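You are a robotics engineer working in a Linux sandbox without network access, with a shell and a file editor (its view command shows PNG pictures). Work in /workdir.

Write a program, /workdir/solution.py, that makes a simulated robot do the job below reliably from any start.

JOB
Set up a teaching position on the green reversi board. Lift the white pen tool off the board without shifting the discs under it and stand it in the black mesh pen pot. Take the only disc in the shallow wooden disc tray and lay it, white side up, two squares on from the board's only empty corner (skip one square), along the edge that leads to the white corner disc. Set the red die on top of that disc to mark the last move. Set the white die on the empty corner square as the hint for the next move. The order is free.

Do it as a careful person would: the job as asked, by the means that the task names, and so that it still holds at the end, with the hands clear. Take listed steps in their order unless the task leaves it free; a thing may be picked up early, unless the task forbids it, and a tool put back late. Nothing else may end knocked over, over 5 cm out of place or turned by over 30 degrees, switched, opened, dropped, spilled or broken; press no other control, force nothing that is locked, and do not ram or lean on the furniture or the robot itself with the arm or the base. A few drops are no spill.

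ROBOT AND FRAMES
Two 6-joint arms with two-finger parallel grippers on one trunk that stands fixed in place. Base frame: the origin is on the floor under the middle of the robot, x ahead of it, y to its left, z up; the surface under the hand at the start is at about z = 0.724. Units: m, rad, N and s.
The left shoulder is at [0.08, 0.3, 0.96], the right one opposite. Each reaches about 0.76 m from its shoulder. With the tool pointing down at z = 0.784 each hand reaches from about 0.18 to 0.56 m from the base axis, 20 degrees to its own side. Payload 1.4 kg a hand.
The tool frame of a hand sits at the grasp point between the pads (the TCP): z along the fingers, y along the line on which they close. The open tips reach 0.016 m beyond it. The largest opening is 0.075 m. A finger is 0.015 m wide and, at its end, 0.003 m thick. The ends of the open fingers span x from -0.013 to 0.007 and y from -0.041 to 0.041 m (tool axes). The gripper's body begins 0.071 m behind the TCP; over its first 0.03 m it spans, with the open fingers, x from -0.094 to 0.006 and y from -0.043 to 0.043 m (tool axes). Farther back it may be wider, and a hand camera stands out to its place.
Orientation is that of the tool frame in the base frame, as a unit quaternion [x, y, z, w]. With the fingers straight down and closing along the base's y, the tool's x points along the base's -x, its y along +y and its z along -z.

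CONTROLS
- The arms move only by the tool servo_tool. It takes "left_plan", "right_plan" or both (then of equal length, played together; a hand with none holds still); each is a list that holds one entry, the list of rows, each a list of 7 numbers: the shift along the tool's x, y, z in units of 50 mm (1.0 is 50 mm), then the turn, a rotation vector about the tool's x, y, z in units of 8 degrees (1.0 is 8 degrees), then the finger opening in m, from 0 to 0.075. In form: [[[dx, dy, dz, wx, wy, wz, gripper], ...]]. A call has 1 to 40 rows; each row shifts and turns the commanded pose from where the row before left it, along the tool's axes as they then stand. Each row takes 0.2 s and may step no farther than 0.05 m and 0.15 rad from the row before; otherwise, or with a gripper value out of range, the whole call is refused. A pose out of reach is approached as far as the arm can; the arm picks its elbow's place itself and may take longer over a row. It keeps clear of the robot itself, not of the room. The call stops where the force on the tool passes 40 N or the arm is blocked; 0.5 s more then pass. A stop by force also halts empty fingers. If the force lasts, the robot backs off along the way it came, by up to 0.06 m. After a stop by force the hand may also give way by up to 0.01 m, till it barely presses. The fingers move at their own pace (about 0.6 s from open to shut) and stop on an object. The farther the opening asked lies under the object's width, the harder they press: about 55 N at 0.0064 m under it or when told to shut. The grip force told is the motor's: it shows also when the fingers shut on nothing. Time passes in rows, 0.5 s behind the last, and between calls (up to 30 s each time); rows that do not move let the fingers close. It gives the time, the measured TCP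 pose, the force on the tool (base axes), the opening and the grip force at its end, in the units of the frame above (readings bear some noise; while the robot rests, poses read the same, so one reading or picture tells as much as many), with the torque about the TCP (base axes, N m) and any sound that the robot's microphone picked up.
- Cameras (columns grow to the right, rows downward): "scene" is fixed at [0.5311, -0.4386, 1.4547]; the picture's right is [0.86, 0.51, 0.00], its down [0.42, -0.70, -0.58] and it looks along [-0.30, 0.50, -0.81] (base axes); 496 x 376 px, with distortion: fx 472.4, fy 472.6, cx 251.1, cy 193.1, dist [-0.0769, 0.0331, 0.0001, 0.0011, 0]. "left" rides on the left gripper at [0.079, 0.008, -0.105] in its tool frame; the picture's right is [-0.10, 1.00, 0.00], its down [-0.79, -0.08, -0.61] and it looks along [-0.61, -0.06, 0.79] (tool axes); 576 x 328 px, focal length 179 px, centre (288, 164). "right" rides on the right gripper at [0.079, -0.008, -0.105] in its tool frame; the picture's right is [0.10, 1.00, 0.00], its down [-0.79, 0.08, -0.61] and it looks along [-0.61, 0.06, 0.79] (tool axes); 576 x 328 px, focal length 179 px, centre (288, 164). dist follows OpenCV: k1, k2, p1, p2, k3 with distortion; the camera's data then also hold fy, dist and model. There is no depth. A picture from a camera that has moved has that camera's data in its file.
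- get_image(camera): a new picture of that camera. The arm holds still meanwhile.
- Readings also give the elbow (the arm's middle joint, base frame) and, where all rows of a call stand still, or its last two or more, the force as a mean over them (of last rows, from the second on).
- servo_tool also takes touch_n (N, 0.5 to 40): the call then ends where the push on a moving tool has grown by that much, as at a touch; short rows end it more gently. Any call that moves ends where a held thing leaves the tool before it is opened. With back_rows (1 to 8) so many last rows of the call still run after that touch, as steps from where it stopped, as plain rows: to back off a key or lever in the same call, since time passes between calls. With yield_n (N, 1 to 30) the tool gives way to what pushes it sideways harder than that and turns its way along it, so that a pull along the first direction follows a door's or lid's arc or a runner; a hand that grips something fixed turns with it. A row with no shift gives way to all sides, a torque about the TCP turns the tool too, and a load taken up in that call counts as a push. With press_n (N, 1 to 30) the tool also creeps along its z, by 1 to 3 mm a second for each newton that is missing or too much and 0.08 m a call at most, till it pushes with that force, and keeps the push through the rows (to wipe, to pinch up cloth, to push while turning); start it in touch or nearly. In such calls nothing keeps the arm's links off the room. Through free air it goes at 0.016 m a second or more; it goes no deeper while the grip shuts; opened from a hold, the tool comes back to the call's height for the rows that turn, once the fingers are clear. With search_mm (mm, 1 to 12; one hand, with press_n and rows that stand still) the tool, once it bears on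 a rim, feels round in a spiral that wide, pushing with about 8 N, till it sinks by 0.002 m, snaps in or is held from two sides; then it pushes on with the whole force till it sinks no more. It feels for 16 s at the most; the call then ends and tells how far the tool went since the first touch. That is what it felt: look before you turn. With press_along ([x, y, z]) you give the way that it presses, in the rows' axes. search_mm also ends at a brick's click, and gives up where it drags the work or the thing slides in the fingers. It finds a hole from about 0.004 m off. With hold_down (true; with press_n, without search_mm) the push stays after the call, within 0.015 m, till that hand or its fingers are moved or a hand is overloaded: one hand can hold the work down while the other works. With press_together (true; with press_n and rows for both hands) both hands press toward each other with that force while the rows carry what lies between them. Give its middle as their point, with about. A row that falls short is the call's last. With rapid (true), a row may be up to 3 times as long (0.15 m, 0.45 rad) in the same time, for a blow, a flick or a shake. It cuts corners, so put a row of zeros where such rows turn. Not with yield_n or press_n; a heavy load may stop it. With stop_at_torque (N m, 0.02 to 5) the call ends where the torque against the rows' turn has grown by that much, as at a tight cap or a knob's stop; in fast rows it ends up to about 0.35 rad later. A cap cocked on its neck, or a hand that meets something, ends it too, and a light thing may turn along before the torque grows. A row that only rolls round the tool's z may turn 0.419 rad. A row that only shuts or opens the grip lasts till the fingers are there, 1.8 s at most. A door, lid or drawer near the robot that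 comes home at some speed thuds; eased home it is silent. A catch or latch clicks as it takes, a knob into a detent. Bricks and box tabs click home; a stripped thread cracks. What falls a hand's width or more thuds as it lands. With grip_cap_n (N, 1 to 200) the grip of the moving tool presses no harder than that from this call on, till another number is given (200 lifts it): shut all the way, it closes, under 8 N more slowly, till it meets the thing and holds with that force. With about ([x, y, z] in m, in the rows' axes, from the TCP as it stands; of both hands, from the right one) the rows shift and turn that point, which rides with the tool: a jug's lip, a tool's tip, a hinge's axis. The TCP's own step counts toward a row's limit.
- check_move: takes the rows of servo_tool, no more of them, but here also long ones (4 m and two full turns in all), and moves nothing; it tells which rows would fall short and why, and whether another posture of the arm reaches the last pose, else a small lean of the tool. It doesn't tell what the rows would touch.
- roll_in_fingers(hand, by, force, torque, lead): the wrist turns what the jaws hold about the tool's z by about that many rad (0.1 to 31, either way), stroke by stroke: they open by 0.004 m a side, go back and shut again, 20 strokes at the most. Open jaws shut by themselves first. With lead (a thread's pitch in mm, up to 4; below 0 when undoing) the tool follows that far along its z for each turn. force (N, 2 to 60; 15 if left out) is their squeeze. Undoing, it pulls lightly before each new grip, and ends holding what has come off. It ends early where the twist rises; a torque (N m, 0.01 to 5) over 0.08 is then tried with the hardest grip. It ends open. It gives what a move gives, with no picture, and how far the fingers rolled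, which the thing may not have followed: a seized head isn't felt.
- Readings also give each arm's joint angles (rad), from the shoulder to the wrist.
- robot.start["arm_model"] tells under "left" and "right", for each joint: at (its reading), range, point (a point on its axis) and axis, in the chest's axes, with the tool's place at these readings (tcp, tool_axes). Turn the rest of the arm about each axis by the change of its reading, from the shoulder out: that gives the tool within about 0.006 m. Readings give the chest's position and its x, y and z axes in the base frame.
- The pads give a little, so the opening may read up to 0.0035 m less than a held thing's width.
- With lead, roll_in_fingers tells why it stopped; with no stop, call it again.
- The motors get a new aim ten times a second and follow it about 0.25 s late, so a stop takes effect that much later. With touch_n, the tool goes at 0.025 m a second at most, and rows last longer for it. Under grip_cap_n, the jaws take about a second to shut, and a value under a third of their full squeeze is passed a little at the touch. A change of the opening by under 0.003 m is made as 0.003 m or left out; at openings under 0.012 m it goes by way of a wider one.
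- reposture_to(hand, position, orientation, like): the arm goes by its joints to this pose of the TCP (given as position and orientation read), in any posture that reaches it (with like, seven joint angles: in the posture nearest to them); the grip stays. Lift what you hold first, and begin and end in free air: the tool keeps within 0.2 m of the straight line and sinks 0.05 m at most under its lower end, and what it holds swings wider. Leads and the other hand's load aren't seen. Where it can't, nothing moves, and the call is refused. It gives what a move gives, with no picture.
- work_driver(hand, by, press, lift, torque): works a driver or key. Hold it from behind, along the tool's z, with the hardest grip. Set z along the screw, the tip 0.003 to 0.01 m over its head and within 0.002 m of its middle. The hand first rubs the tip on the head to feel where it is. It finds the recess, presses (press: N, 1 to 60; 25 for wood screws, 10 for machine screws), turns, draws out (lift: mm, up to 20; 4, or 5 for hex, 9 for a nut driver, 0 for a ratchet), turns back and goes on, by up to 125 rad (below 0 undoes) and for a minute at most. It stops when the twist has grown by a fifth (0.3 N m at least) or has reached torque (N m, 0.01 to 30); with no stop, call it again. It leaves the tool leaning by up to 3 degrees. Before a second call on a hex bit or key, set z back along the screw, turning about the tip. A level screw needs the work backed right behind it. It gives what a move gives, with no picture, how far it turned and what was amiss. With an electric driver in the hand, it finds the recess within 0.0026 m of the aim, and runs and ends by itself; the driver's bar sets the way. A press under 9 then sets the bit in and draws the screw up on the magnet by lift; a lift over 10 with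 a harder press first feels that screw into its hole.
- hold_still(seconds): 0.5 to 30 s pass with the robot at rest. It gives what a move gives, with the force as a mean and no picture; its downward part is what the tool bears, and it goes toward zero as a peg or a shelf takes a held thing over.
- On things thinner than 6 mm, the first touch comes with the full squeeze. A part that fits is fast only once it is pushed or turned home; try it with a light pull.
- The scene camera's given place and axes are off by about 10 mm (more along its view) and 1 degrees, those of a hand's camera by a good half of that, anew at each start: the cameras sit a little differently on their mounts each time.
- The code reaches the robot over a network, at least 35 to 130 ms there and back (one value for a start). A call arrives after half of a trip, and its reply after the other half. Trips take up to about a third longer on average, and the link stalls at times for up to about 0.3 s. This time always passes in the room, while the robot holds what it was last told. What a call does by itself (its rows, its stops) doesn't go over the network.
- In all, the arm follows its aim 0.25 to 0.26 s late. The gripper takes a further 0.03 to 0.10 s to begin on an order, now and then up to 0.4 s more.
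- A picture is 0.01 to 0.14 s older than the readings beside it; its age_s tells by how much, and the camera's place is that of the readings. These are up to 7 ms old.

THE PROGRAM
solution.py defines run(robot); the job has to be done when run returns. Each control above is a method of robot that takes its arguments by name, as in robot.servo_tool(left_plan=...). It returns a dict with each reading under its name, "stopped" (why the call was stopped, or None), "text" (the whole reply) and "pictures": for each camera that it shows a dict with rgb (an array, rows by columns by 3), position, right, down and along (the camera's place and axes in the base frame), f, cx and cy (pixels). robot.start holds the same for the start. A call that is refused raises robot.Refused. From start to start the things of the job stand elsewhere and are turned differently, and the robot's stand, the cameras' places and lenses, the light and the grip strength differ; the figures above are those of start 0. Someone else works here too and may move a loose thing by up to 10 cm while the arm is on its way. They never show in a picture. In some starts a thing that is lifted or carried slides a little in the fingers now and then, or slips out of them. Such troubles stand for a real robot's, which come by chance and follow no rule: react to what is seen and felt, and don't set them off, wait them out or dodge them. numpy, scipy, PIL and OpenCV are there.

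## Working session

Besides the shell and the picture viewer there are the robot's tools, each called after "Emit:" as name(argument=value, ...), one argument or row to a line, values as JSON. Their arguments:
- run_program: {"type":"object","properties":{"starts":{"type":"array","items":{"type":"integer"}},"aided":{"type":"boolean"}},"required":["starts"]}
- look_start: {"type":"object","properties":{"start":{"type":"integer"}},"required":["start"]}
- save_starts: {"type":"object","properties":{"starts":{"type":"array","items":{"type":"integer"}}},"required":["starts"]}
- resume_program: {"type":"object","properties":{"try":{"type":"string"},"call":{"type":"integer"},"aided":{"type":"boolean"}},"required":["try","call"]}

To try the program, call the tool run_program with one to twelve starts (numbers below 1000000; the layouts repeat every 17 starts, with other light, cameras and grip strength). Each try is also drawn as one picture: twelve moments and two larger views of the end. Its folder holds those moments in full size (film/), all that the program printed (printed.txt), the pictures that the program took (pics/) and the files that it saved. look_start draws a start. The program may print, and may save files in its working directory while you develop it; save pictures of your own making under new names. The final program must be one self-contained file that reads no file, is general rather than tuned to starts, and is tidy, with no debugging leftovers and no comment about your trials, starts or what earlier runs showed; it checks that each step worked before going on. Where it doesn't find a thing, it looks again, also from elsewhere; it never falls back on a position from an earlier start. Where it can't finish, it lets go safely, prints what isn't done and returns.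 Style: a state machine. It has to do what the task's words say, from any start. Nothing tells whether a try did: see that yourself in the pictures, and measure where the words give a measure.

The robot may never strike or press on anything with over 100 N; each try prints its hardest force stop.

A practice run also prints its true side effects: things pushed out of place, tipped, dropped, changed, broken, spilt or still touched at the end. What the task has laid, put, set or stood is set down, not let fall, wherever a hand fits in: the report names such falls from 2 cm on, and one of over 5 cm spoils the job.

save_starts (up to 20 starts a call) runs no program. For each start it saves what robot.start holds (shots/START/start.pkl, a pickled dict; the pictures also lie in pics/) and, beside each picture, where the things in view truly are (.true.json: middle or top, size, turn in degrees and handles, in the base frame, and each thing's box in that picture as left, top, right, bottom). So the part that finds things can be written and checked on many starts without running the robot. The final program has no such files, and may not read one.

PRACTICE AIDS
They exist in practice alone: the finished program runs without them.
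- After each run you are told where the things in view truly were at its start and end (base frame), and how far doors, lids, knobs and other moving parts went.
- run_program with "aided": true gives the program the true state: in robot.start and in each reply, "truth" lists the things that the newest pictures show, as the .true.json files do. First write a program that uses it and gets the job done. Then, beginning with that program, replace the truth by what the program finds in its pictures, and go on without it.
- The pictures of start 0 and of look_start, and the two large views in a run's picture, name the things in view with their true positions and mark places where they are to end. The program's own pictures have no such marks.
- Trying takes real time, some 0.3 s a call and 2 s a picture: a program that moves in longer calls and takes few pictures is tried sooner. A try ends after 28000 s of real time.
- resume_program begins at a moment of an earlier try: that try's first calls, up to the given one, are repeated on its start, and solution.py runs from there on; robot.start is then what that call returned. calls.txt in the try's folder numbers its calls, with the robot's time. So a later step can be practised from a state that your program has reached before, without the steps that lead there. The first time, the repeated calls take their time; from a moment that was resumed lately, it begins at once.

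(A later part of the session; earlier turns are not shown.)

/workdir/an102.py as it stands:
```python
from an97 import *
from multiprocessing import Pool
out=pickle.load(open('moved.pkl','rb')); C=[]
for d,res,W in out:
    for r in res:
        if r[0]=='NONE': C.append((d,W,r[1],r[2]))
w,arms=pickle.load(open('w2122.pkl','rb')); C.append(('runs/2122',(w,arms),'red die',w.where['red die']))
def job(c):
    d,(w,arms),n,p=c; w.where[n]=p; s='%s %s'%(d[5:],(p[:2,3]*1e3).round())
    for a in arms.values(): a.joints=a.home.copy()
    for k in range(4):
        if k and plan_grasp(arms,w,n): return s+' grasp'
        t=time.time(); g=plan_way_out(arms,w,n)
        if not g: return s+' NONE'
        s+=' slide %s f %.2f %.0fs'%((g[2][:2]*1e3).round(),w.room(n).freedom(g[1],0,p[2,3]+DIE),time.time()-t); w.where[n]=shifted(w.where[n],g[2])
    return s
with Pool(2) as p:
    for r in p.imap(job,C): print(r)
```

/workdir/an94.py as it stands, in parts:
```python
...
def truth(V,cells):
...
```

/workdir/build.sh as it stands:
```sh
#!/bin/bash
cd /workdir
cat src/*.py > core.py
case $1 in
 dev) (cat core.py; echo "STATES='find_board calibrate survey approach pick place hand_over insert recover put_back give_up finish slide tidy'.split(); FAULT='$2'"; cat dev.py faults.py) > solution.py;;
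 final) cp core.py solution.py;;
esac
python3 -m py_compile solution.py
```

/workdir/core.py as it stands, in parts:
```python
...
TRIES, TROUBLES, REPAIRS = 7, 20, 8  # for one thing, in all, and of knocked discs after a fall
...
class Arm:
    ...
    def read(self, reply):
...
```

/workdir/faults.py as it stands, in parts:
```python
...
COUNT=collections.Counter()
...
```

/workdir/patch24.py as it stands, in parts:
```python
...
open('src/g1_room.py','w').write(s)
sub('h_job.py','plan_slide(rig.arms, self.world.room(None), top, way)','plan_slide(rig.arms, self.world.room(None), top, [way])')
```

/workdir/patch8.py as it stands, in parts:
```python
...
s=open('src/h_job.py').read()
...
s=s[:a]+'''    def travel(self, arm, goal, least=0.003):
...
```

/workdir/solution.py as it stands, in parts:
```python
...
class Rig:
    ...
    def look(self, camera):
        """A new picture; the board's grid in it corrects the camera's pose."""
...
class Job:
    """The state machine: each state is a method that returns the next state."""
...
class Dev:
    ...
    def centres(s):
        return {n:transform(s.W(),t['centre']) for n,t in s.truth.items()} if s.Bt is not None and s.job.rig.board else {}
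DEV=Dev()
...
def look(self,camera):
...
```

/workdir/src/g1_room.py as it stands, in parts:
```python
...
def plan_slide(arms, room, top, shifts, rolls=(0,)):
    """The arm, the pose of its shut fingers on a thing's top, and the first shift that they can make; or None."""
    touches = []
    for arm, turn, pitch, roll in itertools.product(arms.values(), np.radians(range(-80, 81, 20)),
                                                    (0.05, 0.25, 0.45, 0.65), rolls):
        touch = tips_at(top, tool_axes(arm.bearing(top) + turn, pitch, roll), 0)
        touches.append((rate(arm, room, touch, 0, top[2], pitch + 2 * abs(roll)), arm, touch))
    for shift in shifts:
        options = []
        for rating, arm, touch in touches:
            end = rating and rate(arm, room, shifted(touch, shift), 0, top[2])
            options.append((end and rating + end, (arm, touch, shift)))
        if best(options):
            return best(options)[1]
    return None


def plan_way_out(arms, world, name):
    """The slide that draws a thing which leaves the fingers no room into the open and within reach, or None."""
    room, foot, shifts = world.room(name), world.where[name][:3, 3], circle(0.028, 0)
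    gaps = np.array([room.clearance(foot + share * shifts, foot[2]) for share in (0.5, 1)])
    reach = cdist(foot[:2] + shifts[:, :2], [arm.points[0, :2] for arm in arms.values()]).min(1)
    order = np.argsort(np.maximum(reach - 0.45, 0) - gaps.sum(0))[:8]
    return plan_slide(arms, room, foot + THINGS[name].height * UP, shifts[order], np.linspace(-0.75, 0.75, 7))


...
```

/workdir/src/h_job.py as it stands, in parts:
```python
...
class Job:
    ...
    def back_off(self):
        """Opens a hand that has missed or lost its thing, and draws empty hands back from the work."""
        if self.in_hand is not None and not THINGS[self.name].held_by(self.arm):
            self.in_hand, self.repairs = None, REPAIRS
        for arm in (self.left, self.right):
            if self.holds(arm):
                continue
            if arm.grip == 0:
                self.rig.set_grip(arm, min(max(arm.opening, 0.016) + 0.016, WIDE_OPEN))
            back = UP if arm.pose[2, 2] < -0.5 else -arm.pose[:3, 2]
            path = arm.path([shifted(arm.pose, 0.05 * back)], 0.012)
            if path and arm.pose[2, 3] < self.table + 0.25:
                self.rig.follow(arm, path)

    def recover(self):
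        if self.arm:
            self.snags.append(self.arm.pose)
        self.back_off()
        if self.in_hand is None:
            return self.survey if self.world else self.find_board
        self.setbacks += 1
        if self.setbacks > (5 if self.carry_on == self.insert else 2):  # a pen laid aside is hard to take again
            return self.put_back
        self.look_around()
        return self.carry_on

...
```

```bash
cd /workdir && sed -i 's/gaps.sum(0))\[:8\]/gaps.sum(0))[:14]/' src/g1_room.py && ./build.sh dev resumed && python3 an102.py; sed -i 's/np.radians(range(-80, 81, 20)),$/np.radians(range(-80, 81, 10)),/; s/np.linspace(-0.75, 0.75, 7)/np.linspace(-0.75, 0.75, 11)/' src/g1_room.py && ./build.sh dev resumed && python3 an102.py
```

```text
033_start2103 [688. 121.] slide [-14. -24.] f 0.99 1s grasp
033_start2105 [583. 264.] NONE
033_start2105 [565. 263.] NONE
033_start2105 [611. 176.] slide [-24.  14.] f 0.64 0s grasp
033_start2109 [662. 139.] NONE
033_start2110 [521. 269.] slide [-27.  -7.] f 0.50 0s grasp
033_start2111 [608. 261.] slide [ -7. -27.] f 0.46 0s grasp
038_start2116 [558. 279.] NONE
2122 [551. 292.] NONE
033_start2103 [688. 121.] slide [-14. -24.] f 1.56 2s grasp
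033_start2105 [583. 264.] NONE
033_start2105 [565. 263.] NONE
033_start2105 [611. 176.] slide [-24.  14.] f 0.69 1s grasp
033_start2109 [662. 139.] NONE
033_start2110 [521. 269.] slide [-20. -20.] f 0.49 1s grasp
033_start2111 [608. 261.] slide [ -7. -27.] f 0.46 1s grasp
038_start2116 [558. 279.] NONE
2122 [551. 292.] NONE
```

```bash
cd /workdir && sed -i 's/np.radians(range(-80, 81, 10)),$/np.radians(range(-80, 81, 20)),/; s/np.linspace(-0.75, 0.75, 11)/np.linspace(-0.75, 0.75, 7)/' src/g1_room.py && cat >> faults.py <<'EOF'
if 'rolled' in FAULT:
    RNG=np.random.default_rng(); _pg=plan_grasp; _ps=plan_slide
    def plan_grasp(arms,world,name):
        if 'die' in name and COUNT['rs',name]<1: return None
        return _pg(arms,world,name)
    def plan_slide(arms,room,top,shifts,rolls=(0,)):
        if len(rolls)==1: return _ps(arms,room,top,shifts,rolls)
        r=float(RNG.choice([0.5,0.75])); p=_ps(arms,room,top,shifts[RNG.permutation(len(shifts))],(-r,r))
        if p: print('rolled',r,'shift',p[2]*1e3,'in tool',p[2]@p[1][:3,:3]*1e3,'z',p[1][:3,2]*10)
        else: COUNT['rs',DEV.job.name]+=1
        return p
    _sl=Job.slide
    def sl(self,shift):
        COUNT['rs',self.name]+=1; self.rig.look('scene'); a=DEV.centres().get(self.name); r=_sl(self,shift); self.rig.look(self.arm.name)
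        print('slid truly',(DEV.centres()[self.name]-a)*1e3,'tilt',DEV.truth[self.name]['tilt']); return r
    Job.slide=sl
EOF
./build.sh dev rolled && grep -n "rolled" solution.py | head -3
```

```text
1797:STATES='find_board calibrate survey approach pick place hand_over insert recover put_back give_up finish slide tidy'.split(); FAULT='rolled'
2016:if 'rolled' in FAULT:
2024:        if p: print('rolled',r,'shift',p[2]*1e3,'in tool',p[2]@p[1][:3,:3]*1e3,'z',p[1][:3,2]*10)
```

Emit:
run_program(
  starts=[2123,2124,2125,2126,2127,2128],
  aided=true,
)

```text
start 2123: the program ran to its end; ended at 404 s after 235 calls; force stops 0; side effects: none; picture: runs/042_start2123/film.png
truly, at the start (base frame, m): pen tool middle [0.419, -0.161, 0.76], turned -90.0 degrees; pen pot top [0.48, 0.34, 0.728], turned -90.0 degrees; reversi disc middle [0.39, 0.2, 0.733], turned -90.0 degrees; board square a six top [0.457, 0.007, 0.748], turned -90.0 degrees; dice middle [0.533, 0.113, 0.732], turned 38.0 degrees; dice middle [0.502, 0.247, 0.732], turned 142.0 degrees; board square a eight top [0.373, 0.007, 0.748], turned -90.0 degrees; reversi disc middle [0.375, -0.289, 0.751], turned 88.0 degrees; disc tray middle [0.39, 0.2, 0.733], turned -90.0 degrees; reversi disc middle [0.416, -0.29, 0.751], turned -77.0 degrees; reversi disc middle [0.373, -0.244, 0.751], turned 51.0 degrees; reversi disc middle [0.415, -0.247, 0.751], turned 14.0 degrees; reversi disc middle [0.46, -0.287, 0.751], turned -114.0 degrees; reversi disc middle [0.371, -0.203, 0.751], turned -23.0 degrees; pencil middle [0.497, 0.34, 0.801], turned -90.0 degrees; reversi disc middle [0.457, -0.245, 0.751], turned -97.0 degrees
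truly, at the end (base frame, m): pen tool middle [0.477, 0.343, 0.785], turned -43.0 degrees; pen pot top [0.48, 0.34, 0.728], turned -90.0 degrees; reversi disc middle [0.458, 0.007, 0.751], turned -167.0 degrees; board square a six top [0.457, 0.007, 0.748], turned -90.0 degrees; dice middle [0.458, 0.007, 0.762], turned 53.0 degrees; dice middle [0.372, 0.006, 0.756], turned 106.0 degrees; board square a eight top [0.373, 0.007, 0.748], turned -90.0 degrees; reversi disc middle [0.375, -0.289, 0.751], turned 88.0 degrees; pencil middle [0.496, 0.348, 0.801], turned -92.0 degrees; reversi disc middle [0.416, -0.29, 0.751], turned -77.0 degrees; reversi disc middle [0.373, -0.244, 0.751], turned 51.0 degrees; pen pot middle [0.48, 0.34, 0.773], turned -90.0 degrees; reversi disc middle [0.415, -0.247, 0.751], turned 14.0 degrees; reversi disc middle [0.371, -0.203, 0.751], turned -23.0 degrees; reversi disc middle [0.46, -0.287, 0.751], turned -114.0 degrees; disc tray middle [0.39, 0.2, 0.733], turned -90.0 degrees
rolled 0.5 shift [19.8 19.8  0. ] in tool [17.2 19.8 10. ] z [ 4.8  0.2 -8.8]
slid truly [2. 1. 0.] tilt 0
rolled 0.75 shift [28.  0.  0.] in tool [-18.6  14.8  14.8] z [ 5.3  4.3 -7.3]
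slid truly [4. 1. 0.] tilt 0
The position is set up.

discs 28 largest shift 0.0 mm
shifts {}

start 2124: the program ran to its end; ended at 449 s after 250 calls; force stops 0; side effects: none; picture: runs/042_start2124/film.png
truly, at the start (base frame, m): pen tool middle [0.419, -0.261, 0.76], turned -90.0 degrees; pen pot top [0.48, 0.24, 0.728], turned -90.0 degrees; reversi disc middle [0.39, 0.1, 0.733], turned -90.0 degrees; board square a six top [0.457, -0.093, 0.748], turned -90.0 degrees; dice middle [0.554, 0.083, 0.732], turned -1.0 degrees; dice middle [0.513, -0.014, 0.732], turned 160.0 degrees; board square a eight top [0.373, -0.093, 0.748], turned -90.0 degrees; reversi disc middle [0.372, -0.179, 0.751], turned 78.0 degrees; reversi disc middle [0.371, -0.218, 0.751], turned -171.0 degrees; reversi disc middle [0.413, -0.177, 0.751], turned -70.0 degrees; reversi disc middle [0.374, -0.26, 0.751], turned -60.0 degrees; reversi disc middle [0.414, -0.22, 0.751], turned 41.0 degrees; reversi disc middle [0.415, -0.133, 0.751], turned 179.0 degrees; reversi disc middle [0.415, -0.259, 0.751], turned 115.0 degrees; reversi disc middle [0.371, -0.303, 0.751], turned -23.0 degrees; reversi disc middle [0.457, -0.176, 0.751], turned 142.0 degrees
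truly, at the end (base frame, m): pen tool middle [0.48, 0.242, 0.788], turned 29.0 degrees; pen pot top [0.48, 0.24, 0.728], turned -90.0 degrees; reversi disc middle [0.458, -0.095, 0.751], turned -21.0 degrees; board square a six top [0.457, -0.093, 0.748], turned -90.0 degrees; dice middle [0.457, -0.094, 0.762], turned -43.0 degrees; dice middle [0.373, -0.093, 0.756], turned -163.0 degrees; board square a eight top [0.373, -0.093, 0.748], turned -90.0 degrees; reversi disc middle [0.375, -0.389, 0.751], turned 88.0 degrees; reversi disc middle [0.373, -0.344, 0.751], turned 51.0 degrees; reversi disc middle [0.371, -0.303, 0.751], turned -23.0 degrees; reversi disc middle [0.416, -0.39, 0.751], turned -77.0 degrees; reversi disc middle [0.415, -0.347, 0.751], turned 14.0 degrees; reversi disc middle [0.374, -0.26, 0.751], turned -60.0 degrees; reversi disc middle [0.417, -0.301, 0.751], turned -134.0 degrees; reversi disc middle [0.46, -0.387, 0.751], turned -114.0 degrees; reversi disc middle [0.457, -0.345, 0.751], turned -97.0 degrees
rolled 0.75 shift [-19.8  19.8   0. ] in tool [-27.1   5.7  -3.9] z [ 5.7  3.7 -7.3]
slid truly [-0.9  4.   0. ] tilt 0
rolled 0.5 shift [-19.8  19.8   0. ] in tool [-21.4  16.2  -7.8] z [ 4.7  0.8 -8.8]
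slid truly [-9.9  9.1  0. ] tilt 0
The position is set up.

discs 34 largest shift 0.0 mm
shifts {}

start 2125: the program ran to its end; ended at 429 s after 241 calls; force stops 0; side effects: none; picture: runs/042_start2125/film.png
truly, at the start (base frame, m): pen tool middle [0.369, -0.161, 0.76], turned -90.0 degrees; pen pot top [0.43, 0.34, 0.728], turned -90.0 degrees; reversi disc middle [0.34, 0.2, 0.733], turned -90.0 degrees; board square a six top [0.407, 0.007, 0.748], turned -90.0 degrees; dice middle [0.487, 0.119, 0.732], turned -64.0 degrees; dice middle [0.426, 0.247, 0.732], turned -36.0 degrees; board square a eight top [0.323, 0.007, 0.748], turned -90.0 degrees; pencil middle [0.447, 0.34, 0.801], turned -90.0 degrees; pen pot middle [0.43, 0.34, 0.773], turned -90.0 degrees; reversi disc middle [0.322, -0.079, 0.751], turned 78.0 degrees; disc tray middle [0.34, 0.2, 0.733], turned -90.0 degrees; reversi disc middle [0.365, -0.033, 0.751], turned 179.0 degrees; reversi disc middle [0.321, -0.118, 0.751], turned -171.0 degrees; reversi disc middle [0.363, -0.076, 0.751], turned -70.0 degrees; hand gel cap middle [0.558, 0.22, 0.805], turned -70.0 degrees; reversi disc middle [0.364, -0.12, 0.751], turned 41.0 degrees
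truly, at the end (base frame, m): pen tool middle [0.425, 0.341, 0.785], turned -38.0 degrees; pen pot top [0.43, 0.34, 0.728], turned -90.0 degrees; reversi disc middle [0.408, 0.007, 0.751], turned -152.0 degrees; board square a six top [0.407, 0.007, 0.748], turned -90.0 degrees; dice middle [0.405, 0.008, 0.762], turned -42.0 degrees; dice middle [0.323, 0.008, 0.756], turned 161.0 degrees; board square a eight top [0.323, 0.007, 0.748], turned -90.0 degrees; reversi disc middle [0.325, -0.289, 0.751], turned 88.0 degrees; pencil middle [0.446, 0.346, 0.801], turned -89.0 degrees; reversi disc middle [0.366, -0.289, 0.751], turned -77.0 degrees; reversi disc middle [0.324, -0.244, 0.751], turned 51.0 degrees; pen pot middle [0.43, 0.34, 0.773], turned -90.0 degrees; reversi disc middle [0.365, -0.247, 0.751], turned 14.0 degrees; reversi disc middle [0.41, -0.287, 0.751], turned -114.0 degrees; reversi disc middle [0.321, -0.203, 0.751], turned -23.0 degrees; reversi disc middle [0.407, -0.245, 0.751], turned -97.0 degrees
rolled 0.75 shift [ 0. 28.  0.] in tool [26.4  9.1  2. ] z [ 7.   0.7 -7.1]
slid truly [1. 0. 0.] tilt 0
rolled 0.75 shift [ 24.2 -14.    0. ] in tool [-28.   -0.3   1.1] z [ 3.8  5.7 -7.3]
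slid truly [14.  -0.9  0. ] tilt 0
The position is set up.

discs 29 largest shift 0.0 mm
shifts {}

start 2126: the program ran to its end; ended at 433 s after 243 calls; force stops 0; side effects: none; picture: runs/042_start2126/film.png
truly, at the start (base frame, m): pen tool middle [0.419, -0.211, 0.76], turned -90.0 degrees; pen pot top [0.48, 0.29, 0.728], turned -90.0 degrees; reversi disc middle [0.39, 0.15, 0.733], turned -90.0 degrees; board square a six top [0.457, -0.043, 0.748], turned -90.0 degrees; dice middle [0.541, 0.059, 0.732], turned -10.0 degrees; dice middle [0.558, 0.12, 0.732], turned -113.0 degrees; board square a eight top [0.373, -0.043, 0.748], turned -90.0 degrees; disc tray middle [0.39, 0.15, 0.733], turned -90.0 degrees; pencil middle [0.497, 0.29, 0.801], turned -90.0 degrees; pen pot middle [0.48, 0.29, 0.773], turned -90.0 degrees; reversi disc middle [0.372, -0.129, 0.751], turned 78.0 degrees; reversi disc middle [0.371, -0.168, 0.751], turned -171.0 degrees; reversi disc middle [0.415, -0.083, 0.751], turned 179.0 degrees; reversi disc middle [0.413, -0.127, 0.751], turned -70.0 degrees; reversi disc middle [0.414, -0.17, 0.751], turned 41.0 degrees; reversi disc middle [0.374, -0.21, 0.751], turned -60.0 degrees
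truly, at the end (base frame, m): pen tool middle [0.479, 0.292, 0.788], turned 31.0 degrees; pen pot top [0.48, 0.29, 0.728], turned -90.0 degrees; reversi disc middle [0.457, -0.044, 0.751], turned -150.0 degrees; board square a six top [0.457, -0.043, 0.748], turned -90.0 degrees; dice middle [0.456, -0.044, 0.762], turned -39.0 degrees; dice middle [0.374, -0.043, 0.756], turned 163.0 degrees; board square a eight top [0.373, -0.043, 0.748], turned -90.0 degrees; reversi disc middle [0.375, -0.339, 0.751], turned 88.0 degrees; reversi disc middle [0.373, -0.294, 0.751], turned 51.0 degrees; reversi disc middle [0.416, -0.34, 0.751], turned -77.0 degrees; reversi disc middle [0.415, -0.297, 0.751], turned 14.0 degrees; reversi disc middle [0.371, -0.253, 0.751], turned -23.0 degrees; reversi disc middle [0.46, -0.337, 0.751], turned -114.0 degrees; pencil middle [0.496, 0.283, 0.801], turned -92.0 degrees; reversi disc middle [0.417, -0.251, 0.751], turned -134.0 degrees; reversi disc middle [0.457, -0.295, 0.751], turned -97.0 degrees
rolled 0.5 shift [28.  0.  0.] in tool [-1.5 24.5 13.5] z [ 4.8 -0.1 -8.8]
slid truly [ 2. -0.  0.] tilt 0
rolled 0.5 shift [-24.2 -14.    0. ] in tool [ -9.6 -23.3 -12.3] z [ 4.8  0.5 -8.8]
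slid truly [-17.1  -7.7   0. ] tilt 0
The position is set up.

discs 28 largest shift 0.0 mm
shifts {}

start 2127: the program ran to its end; ended at 415 s after 241 calls; force stops 0; side effects: none; picture: runs/042_start2127/film.png
truly, at the start (base frame, m): pen tool middle [0.369, -0.211, 0.76], turned -90.0 degrees; pen pot top [0.43, 0.29, 0.728], turned -90.0 degrees; reversi disc middle [0.34, 0.15, 0.733], turned -90.0 degrees; board square a six top [0.407, -0.043, 0.748], turned -90.0 degrees; dice middle [0.47, 0.198, 0.732], turned 134.0 degrees; dice middle [0.428, 0.15, 0.732], turned 129.0 degrees; board square a eight top [0.323, -0.043, 0.748], turned -90.0 degrees; reversi disc middle [0.322, -0.129, 0.751], turned 78.0 degrees; reversi disc middle [0.365, -0.083, 0.751], turned 179.0 degrees; pencil middle [0.447, 0.29, 0.801], turned -90.0 degrees; reversi disc middle [0.363, -0.127, 0.751], turned -70.0 degrees; reversi disc middle [0.321, -0.168, 0.751], turned -171.0 degrees; reversi disc middle [0.364, -0.17, 0.751], turned 41.0 degrees; pen pot middle [0.43, 0.29, 0.773], turned -90.0 degrees; reversi disc middle [0.407, -0.126, 0.751], turned 142.0 degrees; reversi disc middle [0.324, -0.21, 0.751], turned -60.0 degrees
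truly, at the end (base frame, m): pen tool middle [0.429, 0.292, 0.788], turned 30.0 degrees; pen pot top [0.43, 0.29, 0.728], turned -90.0 degrees; reversi disc middle [0.407, -0.044, 0.751], turned -153.0 degrees; board square a six top [0.407, -0.043, 0.748], turned -90.0 degrees; dice middle [0.404, -0.042, 0.762], turned 47.0 degrees; dice middle [0.322, -0.043, 0.756], turned 70.0 degrees; board square a eight top [0.323, -0.043, 0.748], turned -90.0 degrees; reversi disc middle [0.325, -0.339, 0.751], turned 88.0 degrees; reversi disc middle [0.366, -0.34, 0.751], turned -77.0 degrees; reversi disc middle [0.323, -0.294, 0.751], turned 51.0 degrees; reversi disc middle [0.365, -0.297, 0.751], turned 14.0 degrees; pencil middle [0.445, 0.282, 0.801], turned -87.0 degrees; reversi disc middle [0.321, -0.253, 0.751], turned -23.0 degrees; reversi disc middle [0.41, -0.337, 0.751], turned -114.0 degrees; pen pot middle [0.43, 0.29, 0.773], turned -90.0 degrees; reversi disc middle [0.407, -0.295, 0.751], turned -97.0 degrees
rolled 0.75 shift [ 14.  -24.2   0. ] in tool [-25.2  -9.5  -7.6] z [ 4.1  5.5 -7.3]
slid truly [ 14. -16.   0.] tilt 0
rolled 0.5 shift [ 0. 28.  0.] in tool [21.4 16.3  7.8] z [ 3.9  2.8 -8.8]
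slid truly [4. 9. 0.] tilt 0
The position is set up.

discs 28 largest shift 0.0 mm
shifts {}

start 2128: the program ran to its end; ended at 406 s after 237 calls; force stops 0; side effects: drawer dice tipped; picture: runs/042_start2128/film.png
truly, at the start (base frame, m): pen tool middle [0.469, -0.211, 0.76], turned -90.0 degrees; pen pot top [0.53, 0.29, 0.728], turned -90.0 degrees; reversi disc middle [0.44, 0.15, 0.733], turned -90.0 degrees; board square a six top [0.507, -0.043, 0.748], turned -90.0 degrees; dice middle [0.597, 0.194, 0.732], turned -26.0 degrees; dice middle [0.538, 0.146, 0.732], turned 115.0 degrees; board square a eight top [0.423, -0.043, 0.748], turned -90.0 degrees; reversi disc middle [0.422, -0.129, 0.751], turned 78.0 degrees; reversi disc middle [0.421, -0.168, 0.751], turned -171.0 degrees; reversi disc middle [0.465, -0.083, 0.751], turned 179.0 degrees; reversi disc middle [0.463, -0.127, 0.751], turned -70.0 degrees; disc tray middle [0.44, 0.15, 0.733], turned -90.0 degrees; reversi disc middle [0.424, -0.21, 0.751], turned -60.0 degrees; reversi disc middle [0.464, -0.17, 0.751], turned 41.0 degrees; reversi disc middle [0.507, -0.126, 0.751], turned 142.0 degrees; reversi disc middle [0.465, -0.209, 0.751], turned 115.0 degrees
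truly, at the end (base frame, m): pen tool middle [0.526, 0.292, 0.785], turned -35.0 degrees; pen pot top [0.53, 0.29, 0.728], turned -90.0 degrees; reversi disc middle [0.508, -0.042, 0.751], turned -60.0 degrees; board square a six top [0.507, -0.043, 0.748], turned -90.0 degrees; dice middle [0.509, -0.044, 0.762], turned -130.0 degrees; dice middle [0.42, -0.042, 0.756], turned 44.0 degrees; board square a eight top [0.423, -0.043, 0.748], turned -90.0 degrees; reversi disc middle [0.425, -0.339, 0.751], turned 88.0 degrees; reversi disc middle [0.423, -0.294, 0.751], turned 51.0 degrees; reversi disc middle [0.421, -0.253, 0.751], turned -23.0 degrees; reversi disc middle [0.466, -0.34, 0.751], turned -77.0 degrees; reversi disc middle [0.465, -0.297, 0.751], turned 14.0 degrees; reversi disc middle [0.424, -0.21, 0.751], turned -60.0 degrees; reversi disc middle [0.467, -0.251, 0.751], turned -134.0 degrees; reversi disc middle [0.51, -0.337, 0.751], turned -114.0 degrees; reversi disc middle [0.507, -0.295, 0.751], turned -97.0 degrees
rolled 0.75 shift [-19.8 -19.8   0. ] in tool [ -4.4 -20.3 -18.7] z [ 5.7  3.8 -7.3]
slid truly [-5.9 -6.1  0. ] tilt 90
rolled 0.75 shift [14.  24.2  0. ] in tool [14.5 17.9 16. ] z [ 6.1  3.1 -7.3]
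slid truly [1. 0. 0.] tilt 0
The position is set up.

discs 26 largest shift 0.0 mm
shifts {}
```

```bash
cd /workdir && for s in 2123 2126 2128; do grep -A12 "^== slide" runs/042_start$s/trace.txt | cut -c1-170 | grep -v "^--" | grep -v "survey\|fit False" | head -26; done
```

```text
== slide red die cpu 16 call 77
   [79] t160 left 2 rows to [515.5 113.8 773.3] err [-0.4 -1.5 -0.4] F [-0.9 -0.3  2.1] open 0.0
   [80] t161 left 1 rows to [516.9 118.6 766.9] err [0.1 0.7 0.2] F [-0.4 -1.1  1.8] open 0.0
   [81] t162 left 1 rows to [519.6 117.6 764.1] err [2.9 0.2 4.6] F [-2.6  0.2  3.2] open 0.0
   [90] t172 left 6 rows to [538.3 137.1 794.7] err [-0.6  0.6 -2.6] F [ 1.3 -1.3 -2.5] open 0.0
   [92] look left fit True true in tool [-15.8 -39.8  42.2] tilt 0
slid truly [2. 1. 0.] tilt 0
   [93] t178 left 19 rows to [260.9 384.  995.2] err [-0.8 -1.9  3.9] F [-0.3  0.1 -2.4] open 32.1
   [94] look scene fit True
   [95] t181 left 7 rows to [393.  317.8 970. ] err [ 2.9 -0.7 -1.6] F [-4.6  0.  -1.7] open 32.1
   [96] look left fit True
   [97] t184 left 8 rows to [445.1 159.4 969.6] err [-1.   0.6 -1.6] F [-5.6  3.1 -2.6] open 32.1
== slide white die cpu 24 call 134
   [136] t242 left 2 rows to [484.5 248.7 770.8] err [-0.7  0.1 -0.9] F [-3.7  1.8  1.4] open 0.0
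   [137] t243 left 1 rows to [486.  247.3 765.4] err [ 0.9 -0.4  0.7] F [-2.6  2.1  2.1] open 0.0
   [138] t244 left 1 rows to [485.7 247.5 762. ] err [0.5 0.7 4.3] F [-2.3  0.8  3.4] open 0.0
   [147] t254 left 6 rows to [511.7 248.6 796.6] err [-1.  -1.  -1.4] F [ 1.2 -0.8 -2.9] open 0.0
slid truly [4. 1. 0.] tilt 0
   [150] t260 left 18 rows to [263.3 383.8 993.6] err [ 0.1 -1.2  2.1] F [ 1.  0. -1.] open 32.1
   [151] look scene fit True
   [152] t262 left 7 rows to [390.  320.2 969.3] err [-0.1  1.7 -2.4] F [-3.8  0.7 -0.8] open 32.1
   [153] look left fit True
   [154] t265 left 9 rows to [446.7 158.6 970.8] err [ 0.5 -0.3 -0.3] F [-5.5  2.5 -2. ] open 32.1
== slide red die cpu 16 call 78
   [80] t171 left 2 rows to [533.1  70.8 768.2] err [-0.5  0.2  1.1] F [-2.9  2.8  1.5] open 0.0
   [81] t172 left 1 rows to [533.3  71.2 757.9] err [-0.4  0.5 -2.2] F [-3.7  2.3  1.5] open 0.0
   [82] t173 left 1 rows to [535.   69.8 757. ] err [ 1.3 -0.8  3.9] F [-3.1  2.5  2.2] open 0.0
   [91] t183 left 6 rows to [563.8  69.1 790.3] err [ 1.  -1.8 -3.3] F [ 1.1 -0.7 -2.4] open 0.0
   [93] look left fit True true in tool [  8.4 -48.8  38.8] tilt 0
slid truly [ 2. -0.  0.] tilt 0
   [94] t190 left 20 rows to [262.1 386.2 987.6] err [-0.6  0.3  2.6] F [ 0.4  0.2 -0.7] open 31.9
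   [95] look scene fit True
   [96] t193 left 7 rows to [390.6 318.5 964.8] err [ 0.1  0.4 -0.2] F [-4.2 -0.1 -0.8] open 31.9
   [97] look left fit True
   [98] t196 left 9 rows to [446.5 159.8 964.5] err [ 0.   0.4 -0.2] F [-6.1  1.3 -2.4] open 31.9
== slide white die cpu 24 call 135
   [137] t257 left 2 rows to [553.3 132.8 769. ] err [ 0.4 -0.6  2.1] F [-4.2  4.3  2. ] open 0.0
   [138] t258 left 1 rows to [551.6 130.6 759.6] err [-0.4 -0.8 -0.4] F [ 0.4 -0.2 -0.5] open 0.0
   [139] t260 left 1 rows to [553.  130.5 757.2] err [ 0.7 -0.7  4. ] F [1.2 0.3 2.1] open 0.0
   [150] t272 left 6 rows to [527.4 117.8 791.6] err [-1.4  1.9 -4. ] F [ 0.7  0.6 -2.9] open 0.0
slid truly [-17.1  -7.7   0. ] tilt 0
   [153] t278 left 18 rows to [262.7 382.1 985.1] err [-0.1 -2.7  0.2] F [-0.6  0.1 -1.7] open 31.9
   [154] look scene fit True
   [155] t281 left 7 rows to [388.7 318.9 966.2] err [-1.7  0.8  1.3] F [-4.2  0.1 -1.6] open 31.9
   [156] look left fit True
   [157] t284 left 9 rows to [447.9 159.6 964. ] err [ 1.5  0.3 -0.8] F [-5.6  2.9 -2.1] open 31.9
== slide red die cpu 16 call 76
   [78] t159 left 2 rows to [581.3 182.2 772.5] err [1.8 0.8 4.2] F [-0.5 -0.2  1.8] open 0.0
   [79] t161 left 2 rows to [577.7 184.2 758.5] err [-2.1  0.6 -2. ] F [-1.1  0.3  2.2] open 0.0
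   [80] t162 left 1 rows to [580.6 183.1 756.7] err [1.2 0.9 3.5] F [-4.6  3.3  3.6] open 0.0
   [90] t172 left 6 rows to [561.2 163.1 786.9] err [ 0.2  0.2 -3.6] F [ 2.1 -1.1 -3.1] open 0.0
slid truly [-5.9 -6.1  0. ] tilt 90
   [93] t179 left 20 rows to [262.7 383.8 989.1] err [-0.7 -0.6  1.7] F [-0.1  0.9 -2.2] open 32.0
   [94] look scene fit True
   [95] t182 left 7 rows to [390.6 319.3 965.9] err [ 0.4  0.4 -1.6] F [-3.1  0.5 -0.5] open 32.0
   [96] look left fit True
   [97] t184 left 6 rows to [418.  169.6 966.4] err [-0.2  0.2 -0.8] F [-3.8  2.4 -0.6] open 32.0
== slide white die cpu 24 call 136
   [138] t246 left 2 rows to [520.2 134.  770.5] err [ 1.6 -1.   2.8] F [ 1.7 -1.8  0.5] open 0.0
   [139] t247 left 1 rows to [516.5 135.4 757.8] err [-2.2  0.4 -3.2] F [-1.6 -0.4  2.3] open 0.0
   [140] t248 left 1 rows to [519.9 134.7 757.3] err [1.3 0.1 3.9] F [-4.3  1.4  2.6] open 0.0
   [148] t257 left 6 rows to [532.7 158.7 793. ] err [-0.5  0.1 -2.4] F [ 0.3  0.3 -1.9] open 0.0
slid truly [1. 0. 0.] tilt 0
   [151] t264 left 19 rows to [262.2 387.2 989.1] err [-0.5  1.2  1.5] F [ 0.2 -0.2 -1.5] open 32.0
   [152] look scene fit True
   [153] t266 left 7 rows to [390.8 318.7 967.2] err [ 0.7 -0.1 -0.3] F [-3.3  0.7 -0.3] open 32.0
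   [154] look left fit True
   [155] t268 left 6 rows to [419.6 166.9 966. ] err [ 1.4 -2.6 -1.2] F [-4.6  1.4 -2.1] open 32.0
```

```bash
cd /workdir && rm -r src && cp -r src_p23 src && cat > patch25.py <<'EOF'
def sub(f,a,b):
    p='src/'+f; s=open(p).read(); assert s.count(a)==1,(f,a,s.count(a)); open(p,'w').write(s.replace(a,b))
sub('h_job.py','''        if self.arm:
            self.snags.append(self.arm.pose)
        self.back_off()
''','''        self.back_off()
''')
sub('h_job.py','''            self.in_hand, self.repairs = None, REPAIRS
''','''            self.in_hand, self.repairs = None, REPAIRS
        elif self.arm:
            self.snags.append(self.arm.pose)
''')
EOF
python3 patch25.py && ./build.sh dev droppen && awk 'length>120{print FILENAME": "FNR}' src/*.py
```

```text
(no output)
```

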